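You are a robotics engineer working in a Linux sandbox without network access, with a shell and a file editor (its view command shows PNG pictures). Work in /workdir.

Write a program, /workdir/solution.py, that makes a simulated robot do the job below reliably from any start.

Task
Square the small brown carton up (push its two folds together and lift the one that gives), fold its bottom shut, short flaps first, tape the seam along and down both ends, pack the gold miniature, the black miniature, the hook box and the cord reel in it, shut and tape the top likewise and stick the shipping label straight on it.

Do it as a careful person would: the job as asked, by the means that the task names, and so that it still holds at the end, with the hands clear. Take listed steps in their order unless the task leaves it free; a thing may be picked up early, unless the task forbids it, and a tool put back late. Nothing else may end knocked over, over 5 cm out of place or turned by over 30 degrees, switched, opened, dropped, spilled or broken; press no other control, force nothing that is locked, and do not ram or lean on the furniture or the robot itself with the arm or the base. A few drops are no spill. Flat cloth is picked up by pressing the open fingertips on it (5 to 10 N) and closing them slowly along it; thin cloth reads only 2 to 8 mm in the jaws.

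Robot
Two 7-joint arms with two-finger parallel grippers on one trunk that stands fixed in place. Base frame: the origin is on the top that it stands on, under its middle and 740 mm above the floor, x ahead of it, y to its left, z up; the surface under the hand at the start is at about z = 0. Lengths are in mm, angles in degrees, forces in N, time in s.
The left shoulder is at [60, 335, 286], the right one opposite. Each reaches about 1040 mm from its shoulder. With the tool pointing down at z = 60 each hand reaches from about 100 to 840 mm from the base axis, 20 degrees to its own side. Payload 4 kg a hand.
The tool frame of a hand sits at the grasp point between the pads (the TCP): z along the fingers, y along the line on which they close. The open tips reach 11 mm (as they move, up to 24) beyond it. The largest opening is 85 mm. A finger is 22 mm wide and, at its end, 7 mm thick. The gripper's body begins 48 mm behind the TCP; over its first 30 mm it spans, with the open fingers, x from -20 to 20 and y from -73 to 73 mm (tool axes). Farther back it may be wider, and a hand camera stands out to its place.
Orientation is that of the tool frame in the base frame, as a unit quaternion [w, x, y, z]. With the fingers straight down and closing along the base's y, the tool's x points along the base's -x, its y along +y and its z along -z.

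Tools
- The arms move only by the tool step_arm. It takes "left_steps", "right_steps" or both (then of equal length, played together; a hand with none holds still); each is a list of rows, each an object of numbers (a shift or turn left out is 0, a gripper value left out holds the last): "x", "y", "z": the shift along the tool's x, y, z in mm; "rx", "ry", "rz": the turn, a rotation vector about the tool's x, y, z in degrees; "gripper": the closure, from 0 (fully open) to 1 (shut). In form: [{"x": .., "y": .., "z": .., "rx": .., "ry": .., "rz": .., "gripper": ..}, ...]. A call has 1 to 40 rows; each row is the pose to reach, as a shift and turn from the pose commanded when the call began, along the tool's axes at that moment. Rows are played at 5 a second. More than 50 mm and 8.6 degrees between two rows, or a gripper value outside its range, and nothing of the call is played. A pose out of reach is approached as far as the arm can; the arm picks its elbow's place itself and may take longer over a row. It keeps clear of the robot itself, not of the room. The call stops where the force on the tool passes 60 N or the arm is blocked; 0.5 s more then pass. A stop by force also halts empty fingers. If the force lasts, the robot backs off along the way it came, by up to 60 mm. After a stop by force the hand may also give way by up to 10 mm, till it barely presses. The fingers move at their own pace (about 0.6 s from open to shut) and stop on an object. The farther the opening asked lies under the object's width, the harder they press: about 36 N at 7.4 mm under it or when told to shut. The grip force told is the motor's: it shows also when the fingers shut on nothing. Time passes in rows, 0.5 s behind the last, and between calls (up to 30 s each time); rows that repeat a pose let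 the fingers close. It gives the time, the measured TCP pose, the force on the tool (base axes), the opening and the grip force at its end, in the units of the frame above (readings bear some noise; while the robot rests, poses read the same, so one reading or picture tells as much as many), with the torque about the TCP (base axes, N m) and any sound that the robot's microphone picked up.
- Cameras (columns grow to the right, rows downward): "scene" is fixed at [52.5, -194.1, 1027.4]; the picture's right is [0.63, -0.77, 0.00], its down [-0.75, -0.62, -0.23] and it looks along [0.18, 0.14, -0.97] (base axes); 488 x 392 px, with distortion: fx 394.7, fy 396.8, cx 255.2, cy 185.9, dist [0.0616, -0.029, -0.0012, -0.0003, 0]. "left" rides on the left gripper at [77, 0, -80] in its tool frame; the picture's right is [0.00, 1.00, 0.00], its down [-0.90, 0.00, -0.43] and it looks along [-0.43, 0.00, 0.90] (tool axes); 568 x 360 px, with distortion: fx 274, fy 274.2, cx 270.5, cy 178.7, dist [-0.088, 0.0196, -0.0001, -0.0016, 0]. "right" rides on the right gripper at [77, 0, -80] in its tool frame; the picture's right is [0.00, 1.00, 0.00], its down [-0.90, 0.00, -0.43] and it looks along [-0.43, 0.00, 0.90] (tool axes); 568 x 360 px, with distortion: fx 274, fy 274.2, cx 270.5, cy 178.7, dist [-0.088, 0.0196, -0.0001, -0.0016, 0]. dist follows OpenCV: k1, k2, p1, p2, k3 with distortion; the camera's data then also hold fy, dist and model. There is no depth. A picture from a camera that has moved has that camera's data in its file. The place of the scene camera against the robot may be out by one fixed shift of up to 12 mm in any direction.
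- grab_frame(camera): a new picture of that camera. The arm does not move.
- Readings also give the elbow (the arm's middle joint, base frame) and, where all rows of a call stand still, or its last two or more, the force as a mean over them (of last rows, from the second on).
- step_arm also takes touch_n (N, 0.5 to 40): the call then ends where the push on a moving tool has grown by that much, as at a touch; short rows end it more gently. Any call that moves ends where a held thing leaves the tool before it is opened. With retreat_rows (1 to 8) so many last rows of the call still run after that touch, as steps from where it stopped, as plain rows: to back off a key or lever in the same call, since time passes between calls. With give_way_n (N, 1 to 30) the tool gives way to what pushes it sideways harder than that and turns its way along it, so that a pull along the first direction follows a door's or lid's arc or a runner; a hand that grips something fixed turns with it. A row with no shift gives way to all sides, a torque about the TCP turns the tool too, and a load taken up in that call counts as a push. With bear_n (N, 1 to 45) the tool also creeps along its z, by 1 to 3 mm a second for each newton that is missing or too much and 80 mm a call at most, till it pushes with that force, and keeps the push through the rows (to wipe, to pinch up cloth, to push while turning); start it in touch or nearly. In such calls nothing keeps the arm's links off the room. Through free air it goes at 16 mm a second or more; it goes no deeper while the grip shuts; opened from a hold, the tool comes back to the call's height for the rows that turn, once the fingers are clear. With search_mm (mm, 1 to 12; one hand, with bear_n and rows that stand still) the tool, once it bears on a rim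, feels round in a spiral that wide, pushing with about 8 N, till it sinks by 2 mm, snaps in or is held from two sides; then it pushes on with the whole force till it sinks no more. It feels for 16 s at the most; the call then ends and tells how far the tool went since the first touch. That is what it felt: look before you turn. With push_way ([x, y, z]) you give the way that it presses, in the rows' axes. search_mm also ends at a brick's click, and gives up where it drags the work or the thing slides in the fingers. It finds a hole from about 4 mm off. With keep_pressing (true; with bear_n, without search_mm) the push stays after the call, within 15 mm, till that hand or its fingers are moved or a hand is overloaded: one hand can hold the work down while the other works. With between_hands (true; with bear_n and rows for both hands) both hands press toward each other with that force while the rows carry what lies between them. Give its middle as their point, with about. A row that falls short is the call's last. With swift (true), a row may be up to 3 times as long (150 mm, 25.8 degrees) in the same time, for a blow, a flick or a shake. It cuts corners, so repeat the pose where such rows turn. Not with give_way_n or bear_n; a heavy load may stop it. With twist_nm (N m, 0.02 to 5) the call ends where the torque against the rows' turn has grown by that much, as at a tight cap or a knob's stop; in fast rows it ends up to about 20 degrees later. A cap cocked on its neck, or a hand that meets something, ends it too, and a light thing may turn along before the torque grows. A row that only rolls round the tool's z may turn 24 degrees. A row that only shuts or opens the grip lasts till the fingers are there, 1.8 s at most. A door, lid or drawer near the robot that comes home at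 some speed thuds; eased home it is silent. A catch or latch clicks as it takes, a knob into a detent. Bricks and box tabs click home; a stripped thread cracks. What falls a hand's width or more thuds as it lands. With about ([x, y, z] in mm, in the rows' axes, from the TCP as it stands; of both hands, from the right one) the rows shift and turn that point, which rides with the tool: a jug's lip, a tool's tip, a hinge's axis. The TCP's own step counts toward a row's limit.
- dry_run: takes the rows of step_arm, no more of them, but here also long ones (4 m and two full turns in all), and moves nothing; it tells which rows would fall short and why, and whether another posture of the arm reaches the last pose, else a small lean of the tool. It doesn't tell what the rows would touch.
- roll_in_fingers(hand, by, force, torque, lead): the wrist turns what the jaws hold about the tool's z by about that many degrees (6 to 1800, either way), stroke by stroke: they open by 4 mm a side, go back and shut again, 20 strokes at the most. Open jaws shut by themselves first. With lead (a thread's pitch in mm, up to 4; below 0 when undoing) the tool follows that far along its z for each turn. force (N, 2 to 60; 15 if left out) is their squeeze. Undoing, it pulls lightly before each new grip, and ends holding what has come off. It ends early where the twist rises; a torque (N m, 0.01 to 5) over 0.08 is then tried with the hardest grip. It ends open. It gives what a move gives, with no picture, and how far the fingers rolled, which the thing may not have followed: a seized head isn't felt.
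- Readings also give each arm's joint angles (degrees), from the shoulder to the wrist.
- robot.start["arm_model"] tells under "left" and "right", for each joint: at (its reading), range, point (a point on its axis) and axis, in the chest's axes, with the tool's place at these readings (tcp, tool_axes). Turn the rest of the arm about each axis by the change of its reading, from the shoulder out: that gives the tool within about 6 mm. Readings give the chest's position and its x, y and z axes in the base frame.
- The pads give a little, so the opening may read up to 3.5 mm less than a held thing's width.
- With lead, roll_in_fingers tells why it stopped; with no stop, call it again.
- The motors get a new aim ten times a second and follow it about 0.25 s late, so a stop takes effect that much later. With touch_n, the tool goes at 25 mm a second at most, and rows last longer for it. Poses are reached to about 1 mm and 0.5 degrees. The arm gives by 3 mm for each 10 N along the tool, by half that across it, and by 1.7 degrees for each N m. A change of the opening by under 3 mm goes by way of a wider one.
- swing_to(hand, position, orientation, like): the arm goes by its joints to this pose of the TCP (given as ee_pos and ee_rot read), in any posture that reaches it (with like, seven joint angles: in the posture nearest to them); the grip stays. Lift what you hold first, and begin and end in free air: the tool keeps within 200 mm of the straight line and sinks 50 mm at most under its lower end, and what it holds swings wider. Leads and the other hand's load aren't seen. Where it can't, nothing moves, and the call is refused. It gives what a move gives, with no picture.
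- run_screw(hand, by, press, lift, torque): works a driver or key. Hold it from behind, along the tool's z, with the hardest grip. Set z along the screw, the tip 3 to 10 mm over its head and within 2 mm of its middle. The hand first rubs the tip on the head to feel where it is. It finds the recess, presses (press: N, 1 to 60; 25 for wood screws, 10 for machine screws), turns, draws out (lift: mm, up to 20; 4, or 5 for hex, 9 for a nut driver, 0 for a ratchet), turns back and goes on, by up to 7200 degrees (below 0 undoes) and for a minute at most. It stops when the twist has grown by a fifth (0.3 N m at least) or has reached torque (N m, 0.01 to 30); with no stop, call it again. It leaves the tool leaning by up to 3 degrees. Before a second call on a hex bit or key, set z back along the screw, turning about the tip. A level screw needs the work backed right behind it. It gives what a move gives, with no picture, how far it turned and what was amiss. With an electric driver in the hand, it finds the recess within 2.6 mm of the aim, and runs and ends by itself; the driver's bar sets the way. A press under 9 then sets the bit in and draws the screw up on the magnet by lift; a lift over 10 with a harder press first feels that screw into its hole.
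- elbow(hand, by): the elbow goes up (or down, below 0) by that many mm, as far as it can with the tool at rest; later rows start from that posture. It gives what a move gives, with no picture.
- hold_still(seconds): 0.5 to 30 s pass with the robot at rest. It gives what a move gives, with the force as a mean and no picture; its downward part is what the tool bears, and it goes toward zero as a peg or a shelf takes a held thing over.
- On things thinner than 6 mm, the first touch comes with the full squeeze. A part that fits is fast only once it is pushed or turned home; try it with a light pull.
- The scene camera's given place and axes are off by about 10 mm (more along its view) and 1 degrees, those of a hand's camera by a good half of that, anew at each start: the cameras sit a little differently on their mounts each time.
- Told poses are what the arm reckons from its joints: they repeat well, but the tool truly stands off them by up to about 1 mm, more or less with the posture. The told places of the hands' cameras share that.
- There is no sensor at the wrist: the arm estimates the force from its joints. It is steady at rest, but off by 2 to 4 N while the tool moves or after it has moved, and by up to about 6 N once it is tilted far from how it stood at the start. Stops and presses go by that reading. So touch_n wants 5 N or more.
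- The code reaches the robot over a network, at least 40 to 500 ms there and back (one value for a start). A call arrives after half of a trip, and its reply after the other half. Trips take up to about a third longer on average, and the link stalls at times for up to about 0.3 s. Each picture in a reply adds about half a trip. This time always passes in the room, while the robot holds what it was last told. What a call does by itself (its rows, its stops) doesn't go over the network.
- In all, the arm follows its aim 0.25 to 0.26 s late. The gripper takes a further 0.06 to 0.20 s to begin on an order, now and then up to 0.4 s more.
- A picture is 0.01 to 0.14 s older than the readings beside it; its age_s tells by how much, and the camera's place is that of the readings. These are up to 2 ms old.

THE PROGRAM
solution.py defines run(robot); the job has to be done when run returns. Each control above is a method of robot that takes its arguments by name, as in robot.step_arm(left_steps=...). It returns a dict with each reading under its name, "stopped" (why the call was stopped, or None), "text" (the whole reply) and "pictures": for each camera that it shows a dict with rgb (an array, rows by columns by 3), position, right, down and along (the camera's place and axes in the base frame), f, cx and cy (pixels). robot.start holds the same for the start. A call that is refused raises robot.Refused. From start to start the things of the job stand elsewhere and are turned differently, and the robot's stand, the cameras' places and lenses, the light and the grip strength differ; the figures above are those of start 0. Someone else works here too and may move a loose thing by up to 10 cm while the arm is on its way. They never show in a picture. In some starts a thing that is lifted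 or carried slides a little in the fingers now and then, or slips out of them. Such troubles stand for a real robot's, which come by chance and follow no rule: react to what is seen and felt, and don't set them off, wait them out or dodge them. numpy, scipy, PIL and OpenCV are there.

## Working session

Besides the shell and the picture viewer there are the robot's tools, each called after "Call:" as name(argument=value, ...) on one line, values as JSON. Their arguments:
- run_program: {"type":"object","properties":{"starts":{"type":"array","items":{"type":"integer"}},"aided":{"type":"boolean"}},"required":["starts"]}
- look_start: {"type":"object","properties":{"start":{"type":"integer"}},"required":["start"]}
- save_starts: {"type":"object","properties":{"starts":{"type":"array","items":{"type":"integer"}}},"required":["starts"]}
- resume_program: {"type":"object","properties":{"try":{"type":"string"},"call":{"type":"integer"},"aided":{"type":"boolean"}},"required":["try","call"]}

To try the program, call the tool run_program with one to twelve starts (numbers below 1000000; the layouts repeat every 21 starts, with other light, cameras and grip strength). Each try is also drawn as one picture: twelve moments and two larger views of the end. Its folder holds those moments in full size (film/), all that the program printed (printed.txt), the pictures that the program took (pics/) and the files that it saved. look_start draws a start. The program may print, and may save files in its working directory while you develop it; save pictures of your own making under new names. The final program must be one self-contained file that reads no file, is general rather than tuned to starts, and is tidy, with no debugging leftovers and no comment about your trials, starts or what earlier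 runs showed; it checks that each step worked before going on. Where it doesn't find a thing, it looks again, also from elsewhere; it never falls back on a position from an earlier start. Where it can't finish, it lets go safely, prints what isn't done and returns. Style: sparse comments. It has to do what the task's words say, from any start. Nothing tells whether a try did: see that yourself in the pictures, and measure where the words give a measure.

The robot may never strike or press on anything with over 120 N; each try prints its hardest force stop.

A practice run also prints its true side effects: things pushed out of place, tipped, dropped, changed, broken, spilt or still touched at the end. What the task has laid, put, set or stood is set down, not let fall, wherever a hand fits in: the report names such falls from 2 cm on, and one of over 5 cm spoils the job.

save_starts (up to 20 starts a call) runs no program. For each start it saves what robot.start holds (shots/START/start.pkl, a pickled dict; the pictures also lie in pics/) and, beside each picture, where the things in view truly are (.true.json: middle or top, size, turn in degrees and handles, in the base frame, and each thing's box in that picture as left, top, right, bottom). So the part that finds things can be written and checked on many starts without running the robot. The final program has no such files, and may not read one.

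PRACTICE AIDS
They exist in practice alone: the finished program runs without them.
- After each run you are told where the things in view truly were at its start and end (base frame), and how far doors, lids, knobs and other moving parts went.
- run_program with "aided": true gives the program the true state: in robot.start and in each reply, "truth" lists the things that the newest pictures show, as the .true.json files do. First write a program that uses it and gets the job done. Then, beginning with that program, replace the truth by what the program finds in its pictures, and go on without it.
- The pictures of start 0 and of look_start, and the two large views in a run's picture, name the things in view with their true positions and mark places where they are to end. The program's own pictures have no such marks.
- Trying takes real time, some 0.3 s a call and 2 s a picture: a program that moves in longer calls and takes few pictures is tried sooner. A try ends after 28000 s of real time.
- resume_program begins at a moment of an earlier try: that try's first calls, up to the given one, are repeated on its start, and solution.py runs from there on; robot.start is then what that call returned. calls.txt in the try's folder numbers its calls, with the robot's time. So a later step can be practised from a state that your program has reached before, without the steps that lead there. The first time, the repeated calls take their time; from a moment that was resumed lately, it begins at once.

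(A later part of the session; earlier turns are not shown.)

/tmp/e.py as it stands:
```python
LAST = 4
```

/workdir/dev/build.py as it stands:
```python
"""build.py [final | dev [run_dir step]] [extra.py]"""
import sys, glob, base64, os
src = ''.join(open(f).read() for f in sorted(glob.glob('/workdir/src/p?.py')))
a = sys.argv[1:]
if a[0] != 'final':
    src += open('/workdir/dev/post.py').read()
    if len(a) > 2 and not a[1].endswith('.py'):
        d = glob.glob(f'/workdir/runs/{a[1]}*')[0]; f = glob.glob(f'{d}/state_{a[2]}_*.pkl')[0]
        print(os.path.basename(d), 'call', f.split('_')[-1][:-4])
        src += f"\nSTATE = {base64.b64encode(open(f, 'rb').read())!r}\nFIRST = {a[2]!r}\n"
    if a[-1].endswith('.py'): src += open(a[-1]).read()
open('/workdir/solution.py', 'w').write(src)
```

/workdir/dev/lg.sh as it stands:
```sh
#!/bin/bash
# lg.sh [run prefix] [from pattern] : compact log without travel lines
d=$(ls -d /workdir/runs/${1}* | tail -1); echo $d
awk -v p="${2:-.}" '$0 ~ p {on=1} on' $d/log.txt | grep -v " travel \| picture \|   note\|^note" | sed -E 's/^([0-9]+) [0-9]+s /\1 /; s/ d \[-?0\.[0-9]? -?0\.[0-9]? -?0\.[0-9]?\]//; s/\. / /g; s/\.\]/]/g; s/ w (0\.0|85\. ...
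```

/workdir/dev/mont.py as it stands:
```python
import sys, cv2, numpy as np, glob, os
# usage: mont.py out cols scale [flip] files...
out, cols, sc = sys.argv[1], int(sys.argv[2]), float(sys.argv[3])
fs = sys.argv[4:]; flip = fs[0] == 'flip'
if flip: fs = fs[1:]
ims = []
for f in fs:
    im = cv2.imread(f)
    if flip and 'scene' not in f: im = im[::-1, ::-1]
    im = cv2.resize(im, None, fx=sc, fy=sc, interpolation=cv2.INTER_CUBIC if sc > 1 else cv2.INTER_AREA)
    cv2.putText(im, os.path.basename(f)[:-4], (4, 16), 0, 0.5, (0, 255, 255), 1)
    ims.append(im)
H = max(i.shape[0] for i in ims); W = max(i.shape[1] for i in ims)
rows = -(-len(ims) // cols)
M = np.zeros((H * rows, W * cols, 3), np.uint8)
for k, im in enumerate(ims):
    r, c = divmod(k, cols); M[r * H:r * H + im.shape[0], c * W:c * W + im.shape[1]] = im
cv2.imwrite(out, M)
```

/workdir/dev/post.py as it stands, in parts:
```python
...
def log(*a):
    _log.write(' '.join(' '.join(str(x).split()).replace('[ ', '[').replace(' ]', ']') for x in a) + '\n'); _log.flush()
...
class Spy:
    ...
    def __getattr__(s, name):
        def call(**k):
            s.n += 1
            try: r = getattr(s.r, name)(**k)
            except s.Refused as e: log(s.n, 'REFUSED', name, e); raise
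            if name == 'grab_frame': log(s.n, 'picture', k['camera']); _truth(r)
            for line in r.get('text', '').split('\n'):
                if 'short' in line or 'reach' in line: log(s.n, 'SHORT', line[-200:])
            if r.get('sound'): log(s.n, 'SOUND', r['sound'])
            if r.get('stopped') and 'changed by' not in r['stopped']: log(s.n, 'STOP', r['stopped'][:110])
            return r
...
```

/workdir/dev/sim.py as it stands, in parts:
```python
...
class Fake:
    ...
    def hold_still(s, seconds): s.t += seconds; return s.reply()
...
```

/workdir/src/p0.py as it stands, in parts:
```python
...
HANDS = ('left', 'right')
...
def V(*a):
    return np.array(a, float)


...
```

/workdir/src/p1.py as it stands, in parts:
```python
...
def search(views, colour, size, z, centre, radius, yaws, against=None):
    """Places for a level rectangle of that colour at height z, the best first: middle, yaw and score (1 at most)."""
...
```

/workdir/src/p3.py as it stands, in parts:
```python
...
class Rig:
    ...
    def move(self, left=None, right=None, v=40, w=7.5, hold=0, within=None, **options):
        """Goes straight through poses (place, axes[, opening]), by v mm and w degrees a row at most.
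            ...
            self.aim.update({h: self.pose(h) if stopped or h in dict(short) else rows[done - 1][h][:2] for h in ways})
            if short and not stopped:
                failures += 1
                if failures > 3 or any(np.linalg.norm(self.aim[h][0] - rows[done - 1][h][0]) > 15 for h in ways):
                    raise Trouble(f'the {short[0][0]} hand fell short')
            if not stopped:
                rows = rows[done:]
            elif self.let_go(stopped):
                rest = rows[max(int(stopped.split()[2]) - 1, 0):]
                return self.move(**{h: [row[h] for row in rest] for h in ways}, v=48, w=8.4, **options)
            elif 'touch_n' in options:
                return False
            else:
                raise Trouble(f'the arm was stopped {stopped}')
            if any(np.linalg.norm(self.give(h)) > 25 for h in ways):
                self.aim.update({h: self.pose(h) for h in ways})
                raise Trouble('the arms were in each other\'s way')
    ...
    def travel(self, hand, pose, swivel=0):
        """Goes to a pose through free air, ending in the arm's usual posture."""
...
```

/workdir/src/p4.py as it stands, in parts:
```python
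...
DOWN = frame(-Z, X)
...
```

```bash
cd /workdir && sed -n 1,267p dev/j1.py | cut -c1-220 | head -150
```

```text
SIM = globals().get('SIM', False)
def tag(b, t):
    print('==', t)
    if SIM: b.r.tag = t
def tube(b, c, u, w, half=(95, 110, 145)):
    if SIM: b.r.carton = None if c is None else (c, np.column_stack([u, np.cross(w, u), w]), V(*half))
def drag(b):
    tag(b, 'drag')
    c, u, n = flat(b.r.start)
    def hands(c, u, n, gl, gr):
        RL = frame(-0.4 * n - Z, -u + 0.8 * n); RR = frame(-0.68 * n - Z, -u)
        return touching(c + u * (205 + gl) + 40 * n + 4 * Z, RL, u), (tip(c - u * (205 + 11 + gr) + 45 * n + 6 * Z, RR), RR, 1)
    up = lambda t, d: (t[0] + d * Z,) + t[1:]
    L, R = hands(c, u, n, 12, 10)
    b.swing('left', *up(L, 130)[:2]); b.swing('right', *up(R, 130)[:2])
    b.move(left=(None, None, 1), right=(None, None, 1), hold=2)
    b.move(left=L, right=R, v=25)
    L, R = hands(c, u, n, -3.5, -3.5)
    b.move(left=L, right=R, v=5, hold=2)
    u1 = rot(Z, -27) @ Y; n1 = np.cross(u1, Z); c1 = V(102, -345, 0) + 205 * u1
    W = []
    for s in np.linspace(0, 1, 16)[1:]:
        uu = rot(Z, -27 * s) @ Y
        W.append(hands(c + (c1 - c) * s, uu, np.cross(uu, Z), -3.5, -3.5))
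    b.move(left=[w[0] for w in W], right=[w[1] for w in W], hold=2)
    L, R = hands(c1, u1, n1, 15, 0)
    b.move(left=[L, up(L, 80)], right=R)
    if SIM: return c1, u1, n1
    r = b.snap('scene'); rep(b, r); return flat(r)
def square(b, c, u, n):
    tag(b, 'square')
    A = c + 205 * u + 20 * n
    RL = frame(-0.3 * u - Z, n)
    off = RL @ V(0, np.sign(RL[:, 1] @ u) * 22.5, 21)
    b.move(left=[(A + 15 * u + 80 * Z - off, RL, 0.47), (A + 15 * u + 12 * Z - off, RL)])
    b.move(left=(A + 15 * u - (-3 if SIM else 10) * Z - off, RL), touch_n=6, v=2)
    p = A - off; p[2] = b.pose('left')[0][2] + 1
    b.move(left=(p + 15 * u, RL))
    b.move(left=(p - (0 if SIM else 15) * u, RL), touch_n=8, v=2)
    pl, RL = b.cmd['left']; pr, RR = b.cmd['right']
    C0 = pr + 24 * RR[:, 2] + 11 * u
    R1 = frame(-(0.56 * n - 0.40 * u + 0.72 * Z), -u)
    def pos(th):
        t = np.radians(th)
        F = np.interp(th, [0, 4, 10, 18, 33, 50, 70, 80], [22, 22, 15, 10, 7, 4, 2, 0]) / 1.2
        k = np.interp(th, [45, 80], [0, 1]); R = slerp(RR, R1, k)
        t1 = min(t, np.radians(80))
        P = C0 + u * (F / 2 + 220 * (1 - np.cos(t1))) + Z * 8 * k
        dz = np.interp(th, [20, 70], [0, 3])
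        return (pl - F / 2 * u + (220 * np.sin(t) - dz) * Z + 220 * (np.cos(t) - np.cos(t1)) * u, RL), (P - R @ V(-11, 0, 24), R)
    b.move(left=pos(0)[0], right=pos(0)[1], hold=2, v=3)
    w = [pos(t) for t in np.arange(2, 81, 2)]
    b.move(left=[x[0] for x in w], right=[x[1] for x in w], hold=2); rep(b)
    c = c + (205 - 220 * np.cos(np.radians(80)) - 95) * u
    p = b.cmd['right'][0]
    b.move(right=[(p - 25 * u + 30 * Z, R1), (p - 50 * u + 250 * Z, R1)])
    tag(b, 'overbend')
    b.move(left=[pos(t)[0] for t in np.arange(84, 127, 3)], hold=2); rep(b)
    b.move(left=[pos(t)[0] for t in np.arange(123, 89, -3)], hold=2); rep(b)
    if not SIM: rep(b, b.snap('scene'))
    return c
def upend(b, c, u, n):
    tag(b, 'grasp')
    pl, RL = b.cmd['left']; R1 = b.cmd['right'][1]
    s = np.sign(RL[:, 1] @ u); off = V(0, s * 22.5, 21.5); t0 = pl + RL @ off
    c = c + ((t0 - c) @ u - 97) * u; H = 160; hw = 97
    tube(b, c + 113 * Z, u, n)
    b.move(right=[touching(c - (hw + 25) * u + H * Z, R1, -u)])
    b.move(right=[touching(c - (hw + 1) * u + H * Z, R1, -u)], v=8)
    RH = frame(-u, n); RH2 = frame(-u + 0.1 * Z, n); W = []
    for k in np.linspace(0, 1, 11)[1:]:
        R = slerp(RL, RH2, k); W.append((t0 - R @ off - Z * 8 * k, R))
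    W.append((c + (hw + 25) * u + H * Z, RH2)); W.append(touching(c + hw * u + H * Z, RH, u, 85))
    b.move(left=W, v=15, hold=2); rep(b)
    def hands(c, a, g, lift=0):
        Q = rot(u, a); P = c + Q @ ((H - 113) * Z)
        return touching(P + g * u, Q @ RH, u, 85), touching(P - g * u, R1, -u)
    L, R = hands(c + 113 * Z, 0, hw - 3)
    b.move(left=L, right=R, v=4, hold=2); rep(b)
    if not SIM: rep(b, b.snap('scene'))
    tag(b, 'turn'); tube(b, None, u, n)
    sg = np.sign((rot(u, 90) @ -n)[2]); W = []
    for a in [0] + list(np.arange(5, 91, 5)):
        t = np.radians(a); W.append(hands(c + (113 * np.cos(t) + 146 * np.sin(t) + 14) * Z, sg * a, hw - 3))
    b.move(left=[w[0] for w in W], right=[w[1] for w in W], hold=2); rep(b)
    if not SIM: rep(b, b.snap('scene'))
    tube(b, c + 146 * Z, u, Z)
    L, R = hands(c + 145 * Z, sg * 90, hw - 3)
    b.move(left=L, right=R, v=4, hold=2); rep(b)
    return c


def yaw(b, c, u, n):
    tag(b, 'yaw'); c1 = V(240, -100, 0); turn = -np.degrees(np.arctan2(u[1], u[0]))
    L, R = b.cmd['left'], b.cmd['right']
    b.move(left=[(L[0] + 20 * u, L[1])], right=[(R[0] - 20 * u, R[1])], v=5); rep(b)
    def hands(c, Q, z, g): return (c + 95 * Q @ u + z * Z, Q @ frame(-Z, n), g), (c - 95 * Q @ u + z * Z, Q @ frame(-Z, -n), g)
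    A = hands(c, np.eye(3), 345, 0.2)
    b.move(left=[(L[0] + 50 * u + 220 * Z, frame(-u - Z, u), 0.2)], right=[(R[0] - 40 * u + 190 * Z, R[1], 0.2)])
    b.swing('left', *A[0][:2]); b.swing('right', *A[1][:2])
    if not SIM: rep(b, b.snap('scene'))
    b.move(*hands(c, np.eye(3), 280, 0.2), v=25)
    b.move(*hands(c, np.eye(3), 280, 1), hold=3); rep(b)
    W = []; tube(b, None, u, n)
    for k in np.linspace(0, 1, 15)[1:]:
        W.append(hands(c + (c1 - c) * k, rot(Z, turn * k), 280 + 6 * min(1, 7 * k, 7 - 7 * k), 1))
    b.move(left=[w[0] for w in W], right=[w[1] for w in W], hold=2); rep(b)
    tube(b, c1 + 146 * Z, X, Z)
    b.move(*hands(c1, rot(Z, turn), 280, 0.5), hold=2); rep(b)
    b.move(*hands(c1, rot(Z, turn), 345, 0.5), v=25)
    return c1
up = lambda t, d: (t[0] + d * Z,) + t[1:]
def onflap(hinge, o, a, R, r=62, gap=0, w=0):
    t = np.radians(a); out = o * np.cos(t) + Z * np.sin(t)
    return rolling(hinge + r * (Z * np.cos(t) - o * np.sin(t)) + (2 + gap) * out, R, out, w)
def lean(o, deg, x=None): return frame(-Z - np.tan(np.radians(deg)) * o, o if x is None else x)
def fold(b, c, H):
    tag(b, 'shorts')
    S = lambda s, a, **k: onflap(c + s * 110 * Y + 25 * X + (H - 3) * Z, s * Y, a, frame(-Z - 0.62 * s * Y - 0.2 * X, s * Y), r=58, **k)
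    b.swing('left', *up(S(1, 0, gap=25), 80)[:2]); b.swing('right', *up(S(-1, 0, gap=25), 80)[:2])
    b.move(left=S(1, 0, gap=15), right=S(-1, 0, gap=15), v=20)
    A = np.arange(0, 96, 5)
    b.move(left=[S(1, a) for a in A], right=[S(-1, a) for a in A], v=8, hold=2); rep(b)
    b.move(left=[S(1, a) for a in np.arange(90, 30, -10)] + [up(S(1, 40), 80)]); rep(b)
    RS = lean(-X, 10, X); P = c - 25 * X + H * Z
    T = lambda y, z: touching(P + y * Y + z * Z, RS, Z, 85)
    b.swing('left', *T(30, 130)[:2])
    b.move(left=T(30, 60), hold=1); rep(b)
    b.move(left=[T(67.5 - 58 * np.sin(a), 58 * np.cos(a) - 2) for a in np.radians(np.arange(35, 101, 5))], v=10, hold=2); rep(b)
    p, R = b.cmd['right']
    b.move(right=[(p + V(0, -40, 50), R), (p + V(30, -70, 150), R)]); rep(b)
    tag(b, 'longs'); yh = -80
    RL = frame(-V(-0.34, 0.34, 0.87), Z); RR = lean(X, 38, -Y)
    F = lambda a, **k: onflap(c + 95 * X - 78 * Y + H * Z, X, a, RR, r=58, **k)
    N = lambda a, **k: onflap(c - 95 * X + yh * Y + H * Z, -X, a, RL, **k)
    b.swing('right', *up(F(0, gap=25), 70)[:2])
    b.move(right=F(0, gap=15), v=20)
    for a0, a1 in ((0, 20), (20, 45), (45, 90)):
        b.move(right=[F(a) for a in np.arange(a0, a1 + 1, 5)], v=8, hold=2)
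        if not SIM: rep(b, b.snap('scene'))
    b.move(right=F(90, gap=-4), hold=1); rep(b)
    b.move(left=[T(10, 20), T(20, 130)], v=25); rep(b)
    b.move(left=[up(N(0, gap=25), 70), N(0, gap=15)], v=25)
    for a0, a1 in ((0, 20), (20, 45), (45, 90)):
        b.move(left=[N(a) for a in np.arange(a0, a1 + 1, 5)], v=8, hold=2); rep(b)
    d = unit(V(1, 1, 0)); P = c + (yh + 31) * Y + (H + 2) * Z
    W = [touching(P - d * (85 - w) / 2 + 4 * Z, RL, Z, w) for w in (15, 30, 45, 60, 72, 85)]
    b.move(left=W + [touching(P - 4 * Z, RL, Z, 85)], v=6, hold=2); rep(b)
    p = b.cmd['right'][0]; b.move(right=[(p + V(25, 0, 30), RR), (p + V(50, -80, 130), RR)]); rep(b)
    if not SIM: rep(b, b.snap('scene')); b.snap('left')
```

```bash
cd /workdir && python3 - <<'E'
import re
s=open('src/p3.py').read()
s=s.replace("rest = rows[max(int(stopped.split()[2]) - 1, 0):]","rest = rows[max(int(re.search(r'row (\\d+)', stopped)[1]) - 1, 0):]")
open('src/p3.py','w').write(s)
s=open('dev/post.py').read()
s=s.replace("""log(s.n, 'STOP', r['stopped'][:110])""","""log(s.n, 'STOP', r['stopped'][:110], *[(h[0], r[h + '_ee_pos'], r[h + '_force']) for h in HANDS])""")
open('dev/post.py','w').write(s)
E
python3 dev/build.py dev 045 1 /tmp/e.py
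```

```text
045_start12 call 27
```

Call:
resume_program(try="045_start12", call=27, aided=true)

```text
start 12: the program ran to its end; ended at 389 s after 120 calls; force stops 0; side effects: parcel back bottom is still touched; parcel front bottom is still touched; picture: runs/050_start12/film.png
truly, at the start (base frame, mm): gold miniature middle [250.0, 284.0, 51.0], turned 51.0 degrees; small brown carton inside top [70.0, -71.0, 99.0], turned -90.0 degrees; black miniature middle [300.0, 243.0, 51.0], turned 51.0 degrees; hook box middle [415.0, 150.0, 24.0], turned 51.0 degrees; cord reel middle [354.0, 200.0, 30.0], turned 51.0 degrees; shipping label middle [339.0, -346.0, 75.0], turned -90.0 degrees; carton leaflet middle [540.0, -166.0, 133.0], turned -90.0 degrees; order board middle [335.0, 215.0, 6.0], turned 51.0 degrees; label feeder middle [365.0, -346.0, 38.0], turned -90.0 degrees; small brown carton left top flap middle [210.0, -56.0, 9.0], turned to 0.0 degrees (shut 90.0, open 0.0); small brown carton front top flap middle [214.0, -71.0, 2.0], turned to 0.0 degrees (shut 90.0, open 0.0); blue team shirt middle [654.0, 220.0, 31.0], its own corners (two of the hem, then the upper outer ends) [[686.0, 232.0, 9.0], [660.0, 238.0, 1.0], [596.0, 307.0, 1.0], [681.0, 121.0, 2.0]], the middle of its top edge [610.0, 204.0, 2.0], 21% lying open; small brown carton back top flap middle [214.0, -261.0, 12.0], turned to 0.0 degrees (shut 90.0, open 0.0)
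truly, at the end (base frame, mm): small brown carton middle [355.0, -102.0, 146.0], turned 89.0 degrees; gold miniature middle [250.0, 284.0, 51.0], turned 51.0 degrees; small brown carton inside top [259.0, -101.0, 191.0], turned 89.0 degrees; black miniature middle [300.0, 243.0, 51.0], turned 51.0 degrees; hook box middle [415.0, 150.0, 24.0], turned 51.0 degrees; shipping label middle [339.0, -346.0, 75.0], turned -90.0 degrees; small brown carton left bottom flap middle [260.0, -162.0, 193.0], turned to 89.7 degrees (shut 90.0, open 0.0); small brown carton back bottom flap middle [210.0, -94.0, 199.0], turned to 87.1 degrees (shut 90.0, open 0.0); small brown carton front bottom flap middle [307.0, -102.0, 198.0], turned to 88.2 degrees (shut 90.0, open 0.0); small brown carton left wall middle [257.0, -210.0, 146.0], turned to 88.0 degrees (shut 90.0, open 0.0); small brown carton right bottom flap middle [258.0, -34.0, 193.0], turned to 89.7 degrees (shut 90.0, open 0.0); small brown carton back wall middle [162.0, -94.0, 147.0], turned to 92.0 degrees (shut 90.0, open 0.0); small brown carton left top flap middle [257.0, -210.0, 51.0], turned to 0.1 degrees (shut 90.0, open 0.0); small brown carton right wall middle [260.0, 14.0, 146.0], turned to 88.0 degrees (shut 90.0, open 0.0); small brown carton back top flap middle [161.0, -94.0, 48.0], turned to -0.9 degrees (shut 90.0, open 0.0); small brown carton right top flap middle [260.0, 14.0, 51.0], turned to 0.1 degrees (shut 90.0, open 0.0)
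truly, parts that move: small brown carton left top flap turns from 90 (shut) to 0 (open) degrees: 0 at the start, 0 to 0.2 on the way, 0.1 at the end; small brown carton front top flap turns from 90 (shut) to 0 (open) degrees: 0 at the start, -0.1 to 8.7 on the way, 8.4 at the end; small brown carton back top flap turns from 90 (shut) to 0 (open) degrees: 0 at the start, -1 to 2.2 on the way, -0.9 at the end; small brown carton back wall turns from 90 (shut) to 0 (open) degrees: 178 at the start, 51 to 178 on the way, 92 at the end; small brown carton left wall turns from 90 (shut) to 0 (open) degrees: 2 at the start, 2 to 129 on the way, 88 at the end; small brown carton back bottom flap turns from 90 (shut) to 0 (open) degrees: 0 at the start, -1.7 to 87.1 on the way, 87.1 at the end; small brown carton left bottom flap turns from 90 (shut) to 0 (open) degrees: 0 at the start, 0 to 94.2 on the way, 89.7 at the end; small brown carton front bottom flap turns from 90 (shut) to 0 (open) degrees: 0 at the start, -4.9 to 88.7 on the way, 88.2 at the end
TROUBLE shut and tape the bottom the tape gun doesn't stay in one place
```

```bash
cd /workdir && dev/lg.sh 050 "^55 " 200
```

```text
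/workdir/runs/050_start12
55 square:1165 l [292 15 244] d [2.1 -0.8 4.8] F [-1 0 9] w 48.4
55 square:1165 r [229 -170 27] d [0.1 -2.3 -1] F [-1 -3 -2]
T W=97 body[276,38,113]/65/92 in[194,-30,110]/65
56 square:1166 r [207 -215 278] F [1 3 0]
T W=92 body[275,37,113]/64/93 in[193,-31,109]/64
57 STOP stopped in row 3 (left hand): the held thing left the tool; the commanded pose is now the measured one ('l', [287.0, 4.5, 242.4], [-0.4, -0.8, 2.6]) ('r', [207.1, -215.3, 278.3], [-0.1, 2.8, -
58 square:1168 l [236 -102 196] d [-0.2 0.3 -1] F [-2 -2 3] w 47.6
T W=129 body[247,-22,90]/64/129 in[174,-70,29]/64
58 square:1168 l [236 -102 196] d [-0.2 0.3 -1] F [-2 -2 3] w 47.6
59 square:1169 l [291 16 241] d [0.9 0.1 2.2] F [-1 -1 7] w 48.1
T W=93 body[275,37,113]/64/93 in[193,-31,109]/64
== 2 stand it up
60 stand:1181 r [159 -170 178] d [-0.6 -1.4 -0.8] F [0 3 0]
T W=93 body[275,37,113]/65/93 in[193,-31,109]/65
61 stand:1182 r [167 -150 177] d [-1.9 -1.6 -1.1] F [-1 0 -1]
T W=92 body[276,37,113]/64/92 in[193,-30,110]/64
62 stand:1187 l [253 63 163] d [0.2 0.6 -1.6] F [0 0 2] w 84.8
T W=90 body[274,39,114]/-115/90 in[192,-30,114]/-115
63 stand:1188 l [254 63 163] d [2.6 4.2 -1.6] F [4 8 4]
63 stand:1188 r [168 -146 177] d [-3.5 -3.9 -1.1] F [-4 -7 0]
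T W=90 body[274,39,114]/-105/90 in[192,-29,114]/-105
64 stand:1191 l [329 31 186] d [4.1 3.8 -1.9] F [4 6 3]
64 stand:1191 r [241 -180 196] d [-3 -3.5 -1.7] F [-4 -6 -3]
T W=88 body[278,38,153]/156/90 in[237,-50,197]/156
65 stand:1193 l [329 31 175] d [4.3 3.9 0.4] F [6 8 8] w 86.1
65 stand:1193 r [242 -180 185] d [-2.1 -3.7 0.4] F [-3 -6 5]
T W=88 body[278,39,146]/156/90 in[238,-49,191]/156
66 stand:1195 l [335 50 177] d [0.3 0.6 -1.1] F [-1 -1 2] w 84.8
66 stand:1195 r [234 -199 187] d [-0.3 -1 -0.6] F [0 2 -2]
T W=88 body[278,38,147]/155/90 in[237,-50,191]/155
67 stand:1196 l [348 77 367] d [0.6 0.5 -1.3] F [-1 -1 0] w 84.8
67 stand:1196 r [229 -208 377] F [1 2 -1]
73 stand:1205 l [273 39 345] F [2 -1 0] w 68.1
73 stand:1205 r [193 -134 345] F [1 -1 -1] w 68.4
74 stand:1206 l [273 38 280] F [-1 1 2] w 68.1
74 stand:1206 r [193 -134 280] F [1 0 -2] w 68.1
75 stand:1207 l [273 39 280] F [0 2 1] w 3.6
75 stand:1207 r [192 -135 280] d [-0.6 -1.1 -0.4] F [0 -2 -1] w 3.6
76 stand:1211 l [338 -100 280] F [2 -1 0] w 3.6
76 stand:1211 r [147 -100 280] F [-3 1 -2] w 3.6
T W=88 body[340,-104,147]/90/90 in[244,-105,191]/90
77 stand:1212 l [338 -100 280] F [-1 -1 0] w 42.1
77 stand:1212 r [148 -100 280] F [1 0 -2] w 42.1
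T W=88 body[341,-105,147]/90/90 in[244,-106,191]/90
78 stand:1213 l [338 -100 345] F [0 0 -2] w 42.1
78 stand:1213 r [148 -100 346] F [1 1 -2] w 42.1
= find_box [244.4 -98.9 0] 0.0 [197 228 291] q [0.48]
== 3 shut and tape the bottom
88 fold_short_flaps:1237 l [274 60 359] F [0 0 -1]
88 fold_short_flaps:1237 r [274 -258 360] F [1 1 0]
89 fold_short_flaps:1238 l [274 55 279] F [-1 -1 2]
89 fold_short_flaps:1238 r [275 -252 279] F [1 0 0]
90 fold_short_flaps:1239 l [276 -34 225] d [1.6 -1.5 4.2] F [1 -1 12]
90 fold_short_flaps:1239 r [275 -165 223] d [-0 0.1 2.3] F [-1 -1 7]
T W=88 body[342,-103,146]/90/90 fB=-5 in[246,-102,191]/90 lB=87 rB=84
91 fold_short_flaps:1240 l [274 -9 360] F [-1 -2 0]
T W=88 body[343,-103,146]/90/90 fB=-5 in[246,-102,191]/90 lB=87 rB=43
94 fold_short_flaps:1242 l [228 -69 272] F [-2 -1 0]
T W=88 body[343,-103,146]/90/90 fB=-5 in[246,-102,191]/90 lB=88 rB=43
95 fold_short_flaps:1243 l [228 -90 203] d [0 -1.4 3] F [0 0 8] w 86.1
T W=88 body[343,-103,146]/90/90 fB=-4 in[247,-102,191]/90 lB=94 rB=94
96 fold_short_flaps:1244 r [305 -235 371] F [-1 0 -1]
T W=88 body[343,-103,146]/90/90 in[247,-102,191]/90 lB=94 rB=94
98 fold_long_flaps:1262 r [382 -177 278] F [0 3 0]
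99 fold_long_flaps:1263 r [296 -177 222] d [-1.3 0.3 1.6] F [0 2 4]
T W=89 body[338,-103,146]/89/90 fB=88 in[241,-101,191]/89 lB=94 rB=95
100 fold_long_flaps:1265 l [228 -78 342] F [-1 -2 -2]
T W=89 body[339,-103,146]/89/90 fB=88 in[242,-101,191]/89 lB=90 rB=90
101 fold_long_flaps:1268 l [107 -173 288] F [-2 0 1]
102 fold_long_flaps:1269 l [204 -171 233] d [1.4 -1.4 5.4] F [-1 -3 7]
T W=88 bB=80 body[353,-103,146]/89/90 fB=89 fT=8 in[257,-101,191]/89 lB=90 rB=90
103 fold_long_flaps:1270 l [247 -152 215] d [-0.5 -1.1 3.5] F [-4 -2 7]
T W=88 bB=87 body[355,-103,146]/89/90 fB=89 fT=9 in[258,-101,191]/89 lB=90 rB=90
104 fold_long_flaps:1271 r [348 -257 355] F [1 3 -2]
T W=88 bB=86 body[355,-103,146]/89/90 fB=88 in[258,-101,191]/89 lB=90 rB=90
T W=88 bB=86 body[355,-103,146]/89/90 fB=88 fT=9 in[259,-101,191]/89 lB=90 rB=90
= find_box [245.6 -94.2 0] -2.6 [197 228 199] q [0.53]
T W=88 bB=87 body[355,-103,146]/89/90 fB=88 in[259,-101,191]/89 lB=90 rB=90
= find_gun None
T W=88 bB=87 body[355,-103,146]/89/90 fB=88 fT=9 in[259,-101,191]/89 lB=90 rB=90
= find_gun [131.1 -479.6 0] 5.3 [307 125 58] q [0.47]
T W=88 bB=87 body[355,-102,146]/89/90 fB=88 in[259,-101,191]/89 lB=90 rB=90
= find_gun None
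T W=88 bB=87 body[355,-102,146]/89/90 fB=88 fT=9 in[259,-101,191]/89 lB=90 rB=90
= find_gun [131.2 -479.9 0] 5.2 [307 125 58] q [0.47]
T W=88 bB=87 body[355,-102,146]/89/90 fB=88 in[259,-101,191]/89 lB=90 rB=90
= find_gun None
T W=88 bB=87 body[355,-102,146]/89/90 fB=88 fT=9 in[259,-101,191]/89 lB=90 rB=90
T W=88 bB=87 body[355,-102,146]/89/90 fB=88 fT=8 in[259,-101,191]/89 lB=90 rB=90
= find_gun [131.3 -479.4 0] 5.5 [307 125 58] q [0.47]
T W=88 bB=87 body[355,-102,146]/89/90 fB=88 in[259,-101,191]/89 lB=90 rB=90
= find_gun None
T W=88 bB=87 body[355,-102,146]/89/90 fB=88 fT=8 in[259,-101,191]/89 lB=90 rB=90
= find_gun [131.3 -479.4 0] 5.5 [307 125 58] q [0.47]
TROUBLE the tape gun doesn't stay in one place
```

View /workdir/runs/050_start12/film.png

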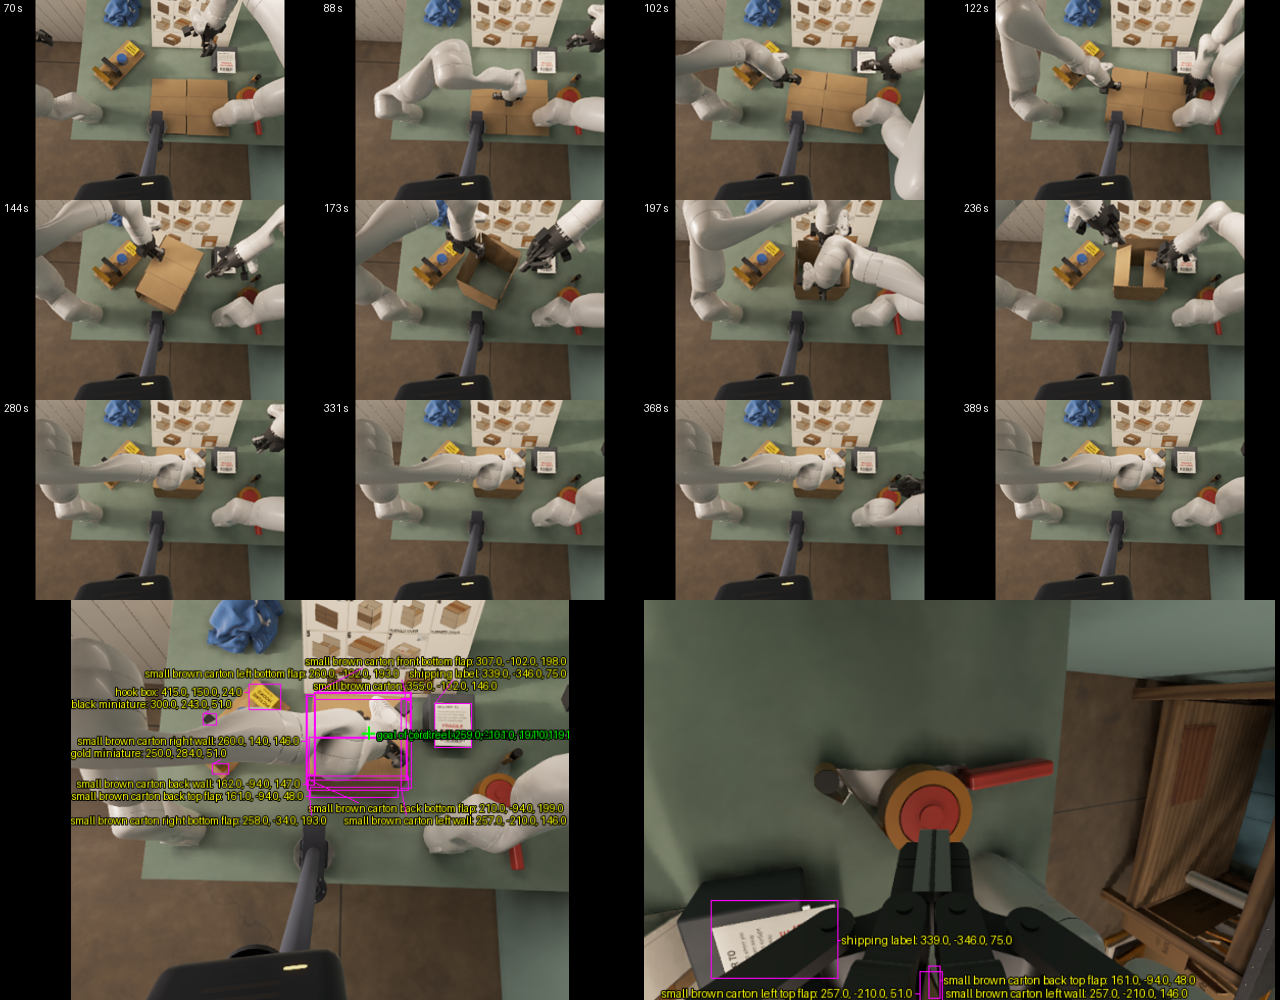

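```bash
cd /workdir && ls runs/050_start12/pics | tail -22 | tr '\n' ' '; python3 dev/mont.py m0.png 3 0.75 $(ls runs/050_start12/pics/*.png | tail -14 | head -6); grep -n "picture" runs/050_start12/log.txt | tail -14 | tr '\n' ';'; cat dev/data.py; cat dev/t_find.py
```

```text
151_right.json 151_right.png 156_right.json 156_right.png 159_right.json 159_right.png 162_right.json 162_right.png 167_right.json 167_right.png 171_right.json 171_right.png 173_right.json 173_right.png 179_right.json 179_right.png 182_right.json 182_right.png 185_right.json 185_right.png 186_scene.json 186_scene.png 140:105 picture left;142:107 picture right;148:112 picture right;152:115 picture right;155:117 picture right;159:121 picture right;163:124 picture right;166:126 picture right;170:131 picture right;174:134 picture right;177:136 picture right;182:141 picture right;186:144 picture right;189:146 picture right;import sys, json, glob, os, time, numpy as np, cv2
np.set_printoptions(precision=1, suppress=True, linewidth=170)
exec(''.join(open(f'/workdir/src/{p}.py').read() for p in ('p0', 'p1', 'p2')))
def load(f, mounts):
    d = json.load(open(f[:-4] + '.json')); d['rgb'] = cv2.imread(f)[:, :, ::-1].copy(); h = 'left' if 'left' in f else 'right'
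    v = View(d, mounts[h]); v.name = os.path.basename(f)[:-4]; v.hand = h
    p, R = v.told; Rt = R @ np.array([[0, 1, 0], [-.903, 0, -.43], [-.43, 0, .903]]); v.tool = p - Rt @ CAMERA, Rt
    b = placed(hand_balls(85)[:19], *v.tool); b[:, 3] += 4; v.hide(b)
    for y in (-330, 330): v.hide(np.array([(60, y, z, 55) for z in range(60, 330, 30)]))
    return v
def run_views(d, mounts=None):
    mounts = mounts or {h: np.zeros(6) for h in HANDS}
    return [load(f, mounts) for f in sorted(glob.glob(d + '/pics/*t.png'))], mounts
from lay import carton
def ready(d):
    m = {h: V(*x) for h, x in json.load(open(d + '/mounts.json')).items()}; vs, _ = run_views(d, m)
    for h in HANDS:
        t = table_colour([v for v in vs if v.hand == h])
        for v in vs:
            if v.hand == h: v.sort_colours(t)
    return vs, json.load(open(d + '/truth.json'))
def paint(v):
    out = np.zeros_like(v.rgb)
    for n, col in dict(table=(0, 110, 0), card=(60, 110, 170), yellow=(0, 255, 255), dark=(90, 90, 90), blue=(255, 60, 0), white=(255, 255, 255), red=(0, 0, 255)).items(): out[v.maps[n] > .5] = col
    return out
def sheet(ims, cols, sc=1., out='/workdir/m0.png'):
    ims = [cv2.resize(np.ascontiguousarray(i), None, fx=sc, fy=sc, interpolation=cv2.INTER_AREA if sc < 1 else cv2.INTER_CUBIC) for i in ims]
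    while len(ims) % cols: ims.append(ims[0] * 0)
    cv2.imwrite(out, np.vstack([np.hstack(ims[i:i + cols]) for i in range(0, len(ims), cols)]))
def draw(v, P, im=None, col=(255, 0, 255)):
    im = np.ascontiguousarray(v.rgb[..., ::-1]) if im is None else im
    for u in v.pixels(np.asarray(P, float)).reshape(-1, 2): cv2.circle(im, tuple(np.int32(np.clip(u, -999, 999) * 16).tolist()), 12, col, -1, cv2.LINE_AA, 4)
    return im
exec(open('/workdir/dev/data.py').read())
for d in sorted(glob.glob('/workdir/runs/044*')):
    vs,T=ready(d); L=[v for v in vs if v.hand=='left'][2:]; R=[v for v in vs if v.hand=='right'][2:]; out=[d[-7:]]
    def rep(n,b,tc,ty,per=180):
        if b is None: out.append(n+' NONE'); return
        e=rot(Z,-ty)@(b.c-ground(tc)); out.append(f'{n} {e[0]:.1f},{e[1]:.1f},{wrap(b.yaw-ty,per):.1f} q{QQ[-1]}')
    QQ=[]; bf=globals().setdefault('bf0',best_fit)
    def best_fit(*a,**k):
        r=bf(*a,**k); QQ.append(r and f'{r[2]:.2f}/{r[3]:.2f}'); return r
    t=time.time(); c,y=carton(T)
    rep('flat',find_flat(R+L,V(140,-180),170),c,y+90)
    rep('label',find_label(R,V(330,-330),150),T['shipping label']['centre'],T['shipping label']['yaw']+90)
    rep('gun',find_gun(R,V(160,-500),150),T['red tape gun']['centre'],T['red tape gun']['yaw'],360)
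    rep('board',find_board(L,V(270,200),200),T['order board']['centre'],T['order board']['yaw'])
    got=[]
    for n in ('cord reel','gold miniature','hook box','black miniature'):
        b=find_item(L,n,V(260,200),270,got,[(ITEMS[n][1],11)]); got+=[b] if b else []
        rep(n[:4],b,T[n]['centre'],T[n]['yaw'])
    P=calibrate(*(lambda a:(a[0],list(a[1].values())))(run_views(d))); lf=find_leaflet(P); QQ.append(lf[0].size[1]//1); rep('leaf',lf[0],T['carton leaflet']['centre'],T['carton leaflet']['yaw']+90)
    print(*out,f'{time.time()-t:.1f}s',sep=' | ')
```

View /workdir/m0.png

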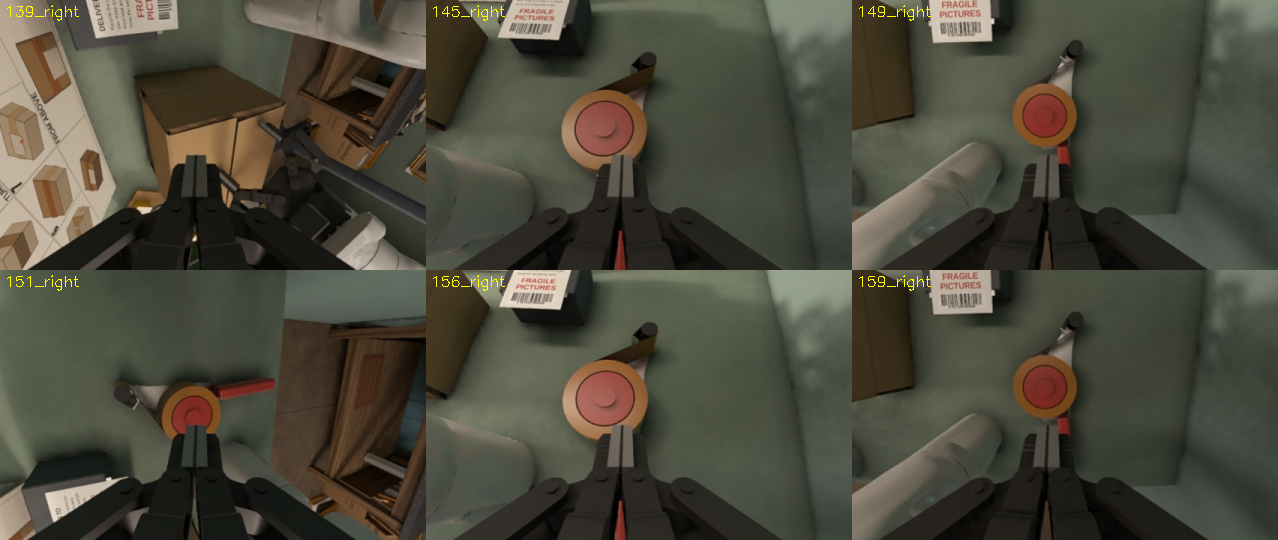

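```bash
cd /workdir && cat > /tmp/x.py <<'E'
def custom(job, rig):
    rig.travel('left', (V(120, 130, 150), DOWN)); rig.travel('right', (V(350, -520, 150), DOWN))
    rig.move((V(120,130,40), DOWN, 0), (V(350,-520,40), DOWN, 0), hold=2)
    rig.move((V(120,130,19), DOWN, 0), v=4, hold=2)
    r = rig.robot.hold_still(seconds=1); log(r['left_ee_pos'], r['left_force'])
    rig.move(right=(V(350,-520,10), DOWN), v=3, touch_n=8); log(rig.last['text'])
    r = rig.robot.hold_still(seconds=1); log(r['left_ee_pos'], r['left_force'])
    rig.move((V(120,130,60), DOWN, 0), (V(350,-520,60), DOWN, 0), hold=2)
E
python3 dev/build.py dev 045 1 /tmp/x.py
```

```text
045_start12 call 27
```

Call:
resume_program(try="045_start12", call=27)

```text
start 12: the program crashed; ended at 86 s after 4 calls; force stops 0; side effects: none; picture: runs/051_start12/film.png
truly, at the start (base frame, mm): gold miniature middle [250.0, 284.0, 51.0], turned 51.0 degrees; small brown carton inside top [70.0, -71.0, 99.0], turned -90.0 degrees; black miniature middle [300.0, 243.0, 51.0], turned 51.0 degrees; hook box middle [415.0, 150.0, 24.0], turned 51.0 degrees; cord reel middle [354.0, 200.0, 30.0], turned 51.0 degrees; shipping label middle [339.0, -346.0, 75.0], turned -90.0 degrees; carton leaflet middle [540.0, -166.0, 133.0], turned -90.0 degrees; order board middle [335.0, 215.0, 6.0], turned 51.0 degrees; label feeder middle [365.0, -346.0, 38.0], turned -90.0 degrees; small brown carton left top flap middle [210.0, -56.0, 9.0], turned to 0.0 degrees (shut 90.0, open 0.0); small brown carton front top flap middle [214.0, -71.0, 2.0], turned to 0.0 degrees (shut 90.0, open 0.0); blue team shirt middle [654.0, 220.0, 31.0], its own corners (two of the hem, then the upper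 outer ends) [[686.0, 232.0, 9.0], [660.0, 238.0, 1.0], [596.0, 307.0, 1.0], [681.0, 121.0, 2.0]], the middle of its top edge [610.0, 204.0, 2.0], 21% lying open; small brown carton back top flap middle [214.0, -261.0, 12.0], turned to 0.0 degrees (shut 90.0, open 0.0)
truly, at the end (base frame, mm): small brown carton middle [115.0, -71.0, 2.0], turned -90.0 degrees; gold miniature middle [250.0, 284.0, 51.0], turned 51.0 degrees; small brown carton inside top [70.0, -71.0, 99.0], turned -90.0 degrees; black miniature middle [300.0, 243.0, 51.0], turned 51.0 degrees; hook box middle [415.0, 150.0, 24.0], turned 51.0 degrees; cord reel middle [354.0, 200.0, 30.0], turned 51.0 degrees; shipping label middle [339.0, -346.0, 75.0], turned -90.0 degrees; label feeder middle [365.0, -346.0, 38.0], turned -90.0 degrees; small brown carton left wall middle [115.0, -56.0, 9.0], turned to 2.0 degrees (shut 90.0, open 0.0); red tape gun middle [130.0, -481.0, 29.0], turned 5.0 degrees; small brown carton left top flap middle [210.0, -56.0, 9.0], turned to 0.0 degrees (shut 90.0, open 0.0); small brown carton left bottom flap middle [20.0, -56.0, 9.0], turned to 0.0 degrees (shut 90.0, open 0.0); small brown carton front top flap middle [214.0, -71.0, 2.0], turned to 0.0 degrees (shut 90.0, open 0.0); small brown carton front bottom flap middle [16.0, -71.0, 2.0], turned to 0.0 degrees (shut 90.0, open 0.0); order board middle [335.0, 215.0, 6.0], turned 51.0 degrees; small brown carton right top flap middle [210.0, -276.0, 5.0], turned to -0.0 degrees (shut 90.0, open 0.0)
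truly, parts that move: small brown carton left top flap turns from 90 (shut) to 0 (open) degrees: 0 at the start, 0 to 0 on the way, 0 at the end; small brown carton front top flap turns from 90 (shut) to 0 (open) degrees: 0 at the start, 0 to 0 on the way, 0 at the end; small brown carton back top flap turns from 90 (shut) to 0 (open) degrees: 0 at the start, 0 to 0 on the way, 0 at the end; small brown carton back wall turns from 90 (shut) to 0 (open) degrees: 178 at the start, 178 to 178 on the way, 178 at the end; small brown carton left wall turns from 90 (shut) to 0 (open) degrees: 2 at the start, 2 to 2 on the way, 2 at the end; small brown carton back bottom flap turns from 90 (shut) to 0 (open) degrees: 0 at the start, 0 to 0 on the way, 0 at the end; small brown carton left bottom flap turns from 90 (shut) to 0 (open) degrees: 0 at the start, 0 to 0 on the way, 0 at the end; small brown carton front bottom flap turns from 90 (shut) to 0 (open) degrees: 0 at the start, 0 to 0 on the way, 0 at the end
Traceback (most recent call last):
  File "solution.py", line 1643, in run
    if 'custom' in globals(): return custom(job, job.rig)
                                     ~~~~~~^^^^^^^^^^^^^^
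  File "solution.py", line 1654, in custom
    rig.move((V(120,130,40), DOWN, 0), (V(350,-520,40), DOWN, 0), hold=2)
    ~~~~~~~~^^^^^^^^^^^^^^^^^^^^^^^^^^^^^^^^^^^^^^^^^^^^^^^^^^^^^^^^^^^^^
  File "solution.py", line 1591, in move
    try: r = _move(rig, left, right, **k)
             ~~~~~^^^^^^^^^^^^^^^^^^^^^^^
  File "solution.py", line 651, in move
    raise Trouble(f'the {short[0][0]} hand fell short')
<run_path>.Trouble: the left hand fell short

During handling of the above exception, another exception occurred:

Traceback (most recent call last):
  File "solution.py", line 1647, in run
    except Trouble as e: log('TROUBLE', e); print('TROUBLE', name, e); SIM or robot.grab_frame(camera='scene')
                                                             ^^^^
UnboundLocalError: cannot access local variable 'name' where it is not associated with a value
```

```bash
cd /workdir && cat runs/051*/log.txt | cut -c1-600
```

```text
29 77s travel l [120 130 150] d [-0.4 0.4 0.1] F [1 0 0] w 85.3 q [64 2 -9 140 1 38 -74]
30 80s travel r [350 -520 150] d [-0.3 0. -0.5] F [0 1 -1] w 85.3 q [-32 18 2 118 -1 44 34]
31 SHORT left hand out of reach, approached as far as the arm can: row 3 (row 3: joint 4 at its end (1 is at the shoulder); short by 37.0 mm and 0.0 degrees)
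31 86s  l [121 128 78] d [0. 0. 0.] F [-1 -1 2] w 0.0
31 86s  r [350 -520 40] d [-0.5 -0.2 -0.1] F [0 2 -2] w 0.0
TROUBLE the left hand fell short
```

```bash
cd /workdir && sed -i 's/120, \?130/180,60/g' /tmp/x.py && sed -i "s/print('TROUBLE', name, e)/print('TROUBLE', e)/" dev/post.py && python3 dev/build.py dev 045 1 /tmp/x.py
```

```text
045_start12 call 27
```

Call:
resume_program(try="045_start12", call=27)

```text
start 12: the program ran to its end; ended at 90 s after 9 calls; force stops 0; side effects: none; picture: runs/052_start12/film.png
truly, at the start (base frame, mm): gold miniature middle [250.0, 284.0, 51.0], turned 51.0 degrees; small brown carton inside top [70.0, -71.0, 99.0], turned -90.0 degrees; black miniature middle [300.0, 243.0, 51.0], turned 51.0 degrees; hook box middle [415.0, 150.0, 24.0], turned 51.0 degrees; cord reel middle [354.0, 200.0, 30.0], turned 51.0 degrees; shipping label middle [339.0, -346.0, 75.0], turned -90.0 degrees; carton leaflet middle [540.0, -166.0, 133.0], turned -90.0 degrees; order board middle [335.0, 215.0, 6.0], turned 51.0 degrees; label feeder middle [365.0, -346.0, 38.0], turned -90.0 degrees; small brown carton left top flap middle [210.0, -56.0, 9.0], turned to 0.0 degrees (shut 90.0, open 0.0); small brown carton front top flap middle [214.0, -71.0, 2.0], turned to 0.0 degrees (shut 90.0, open 0.0); blue team shirt middle [654.0, 220.0, 31.0], its own corners (two of the hem, then the upper outer ends) [[686.0, 232.0, 9.0], [660.0, 238.0, 1.0], [596.0, 307.0, 1.0], [681.0, 121.0, 2.0]], the middle of its top edge [610.0, 204.0, 2.0], 21% lying open; small brown carton back top flap middle [214.0, -261.0, 12.0], turned to 0.0 degrees (shut 90.0, open 0.0)
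truly, at the end (base frame, mm): small brown carton middle [115.0, -71.0, 2.0], turned -90.0 degrees; gold miniature middle [250.0, 284.0, 51.0], turned 51.0 degrees; small brown carton inside top [70.0, -71.0, 99.0], turned -90.0 degrees; black miniature middle [300.0, 243.0, 51.0], turned 51.0 degrees; hook box middle [415.0, 150.0, 24.0], turned 51.0 degrees; cord reel middle [354.0, 200.0, 30.0], turned 51.0 degrees; shipping label middle [339.0, -346.0, 75.0], turned -90.0 degrees; small brown carton left top flap middle [210.0, -56.0, 9.0], turned to 0.0 degrees (shut 90.0, open 0.0); small brown carton left wall middle [115.0, -56.0, 9.0], turned to 2.0 degrees (shut 90.0, open 0.0); small brown carton front top flap middle [214.0, -71.0, 2.0], turned to 0.0 degrees (shut 90.0, open 0.0); label feeder middle [365.0, -346.0, 38.0], turned -90.0 degrees; red tape gun middle [130.0, -481.0, 29.0], turned 5.0 degrees; small brown carton left bottom flap middle [20.0, -56.0, 9.0], turned to 0.0 degrees (shut 90.0, open 0.0); small brown carton front bottom flap middle [16.0, -71.0, 2.0], turned to 0.0 degrees (shut 90.0, open 0.0); order board middle [335.0, 215.0, 6.0], turned 51.0 degrees; small brown carton right top flap middle [210.0, -276.0, 5.0], turned to -0.0 degrees (shut 90.0, open 0.0)
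truly, parts that move: small brown carton left top flap turns from 90 (shut) to 0 (open) degrees: 0 at the start, 0 to 0 on the way, 0 at the end; small brown carton front top flap turns from 90 (shut) to 0 (open) degrees: 0 at the start, 0 to 0 on the way, 0 at the end; small brown carton back top flap turns from 90 (shut) to 0 (open) degrees: 0 at the start, 0 to 0 on the way, 0 at the end; small brown carton back wall turns from 90 (shut) to 0 (open) degrees: 178 at the start, 178 to 178 on the way, 178 at the end; small brown carton left wall turns from 90 (shut) to 0 (open) degrees: 2 at the start, 2 to 2 on the way, 2 at the end; small brown carton back bottom flap turns from 90 (shut) to 0 (open) degrees: 0 at the start, 0 to 0 on the way, 0 at the end; small brown carton left bottom flap turns from 90 (shut) to 0 (open) degrees: 0 at the start, 0 to 0 on the way, 0 at the end; small brown carton front bottom flap turns from 90 (shut) to 0 (open) degrees: 0 at the start, 0 to 0 on the way, 0 at the end
```

```bash
cd /workdir && cat runs/052*/log.txt | cut -c1-900
```

```text
29 76s travel l [180 60 150] d [-0.5 -0.4 -0.4] F [0 0 2] w 85.3 q [64 13 -3 126 1 41 -67]
30 80s travel r [350 -520 150] d [-0.1 -0.1 -0.1] F [0 0 0] w 85.3 q [-32 18 1 118 -1 44 34]
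31 81s  l [180 60 40] d [0.2 0. 0.5] F [-1 0 1] w 0.0
31 81s  r [350 -520 40] d [-0.2 0.2 0.2] F [1 0 -2] w 0.0
32 83s  l [180 60 24] d [0.3 -0.1 4.9] F [-1 2 16] w 0.0
[180.3, 59.9, 23.9] [-1.2, 2.1, 15.8]
34 87s TOUCH r [350 -520 24] d [0. 0. 0.] F [0 1 -1] w 0.0
time: 87.1 left_ee_pos: [180.2, 59.8, 23.9] left_ee_rot: [0.002, 1.0, -0.001, -0.002] left_force: [-1.4, -0.2, 1.7] left_torque: [0.07, -0.19, -0.05] left_grip_width: 0.0 left_grip_force: 18.4 left_joint angles: [64.4, 32.6, -1.4, 134.8, 2.3, 12.4, -67.8] left_elbow: [163.0, 127.9, 639.9] right_ee_pos: [350.2, -520.1, 23.9] right_ee_rot: [-0.001, 1.0, 0.0, -0.001] right_force: [0.2, 0.7, -1.0] right_torque: [-0.24, 0.16, -0.14] right_grip_width: 0.0 right_grip_force: 12.4 right_joint angles: [-32.9, 35.2, 0.8, 125.3, -1.4, 19.6, 34.9] right_elbow: [260.8, -466.1, 630.0] right joints allow a turn about the tool's z of: [280.0, -210.0] chest position: [0.0, -0.1, 285.7] chest axes: [[1.0, 0.0, 0.0], [0.0, 1.0, 0.0], [0.0, 0.0, 1.0]] stopped in row 8 (right hand): the force on the tool changed by as much as was asked; the commanded pose now lies on the row's line, as far along as the tool g
[180.3, 59.9, 24.0] [-1.2, -0.1, 1.4]
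36 90s  l [180 60 65] d [0.3 0. 4.6] F [-1 0 0] w 0.0
36 90s  r [350 -520 60] d [-0.3 0. -0.4] F [0 0 -2] w 0.0
```

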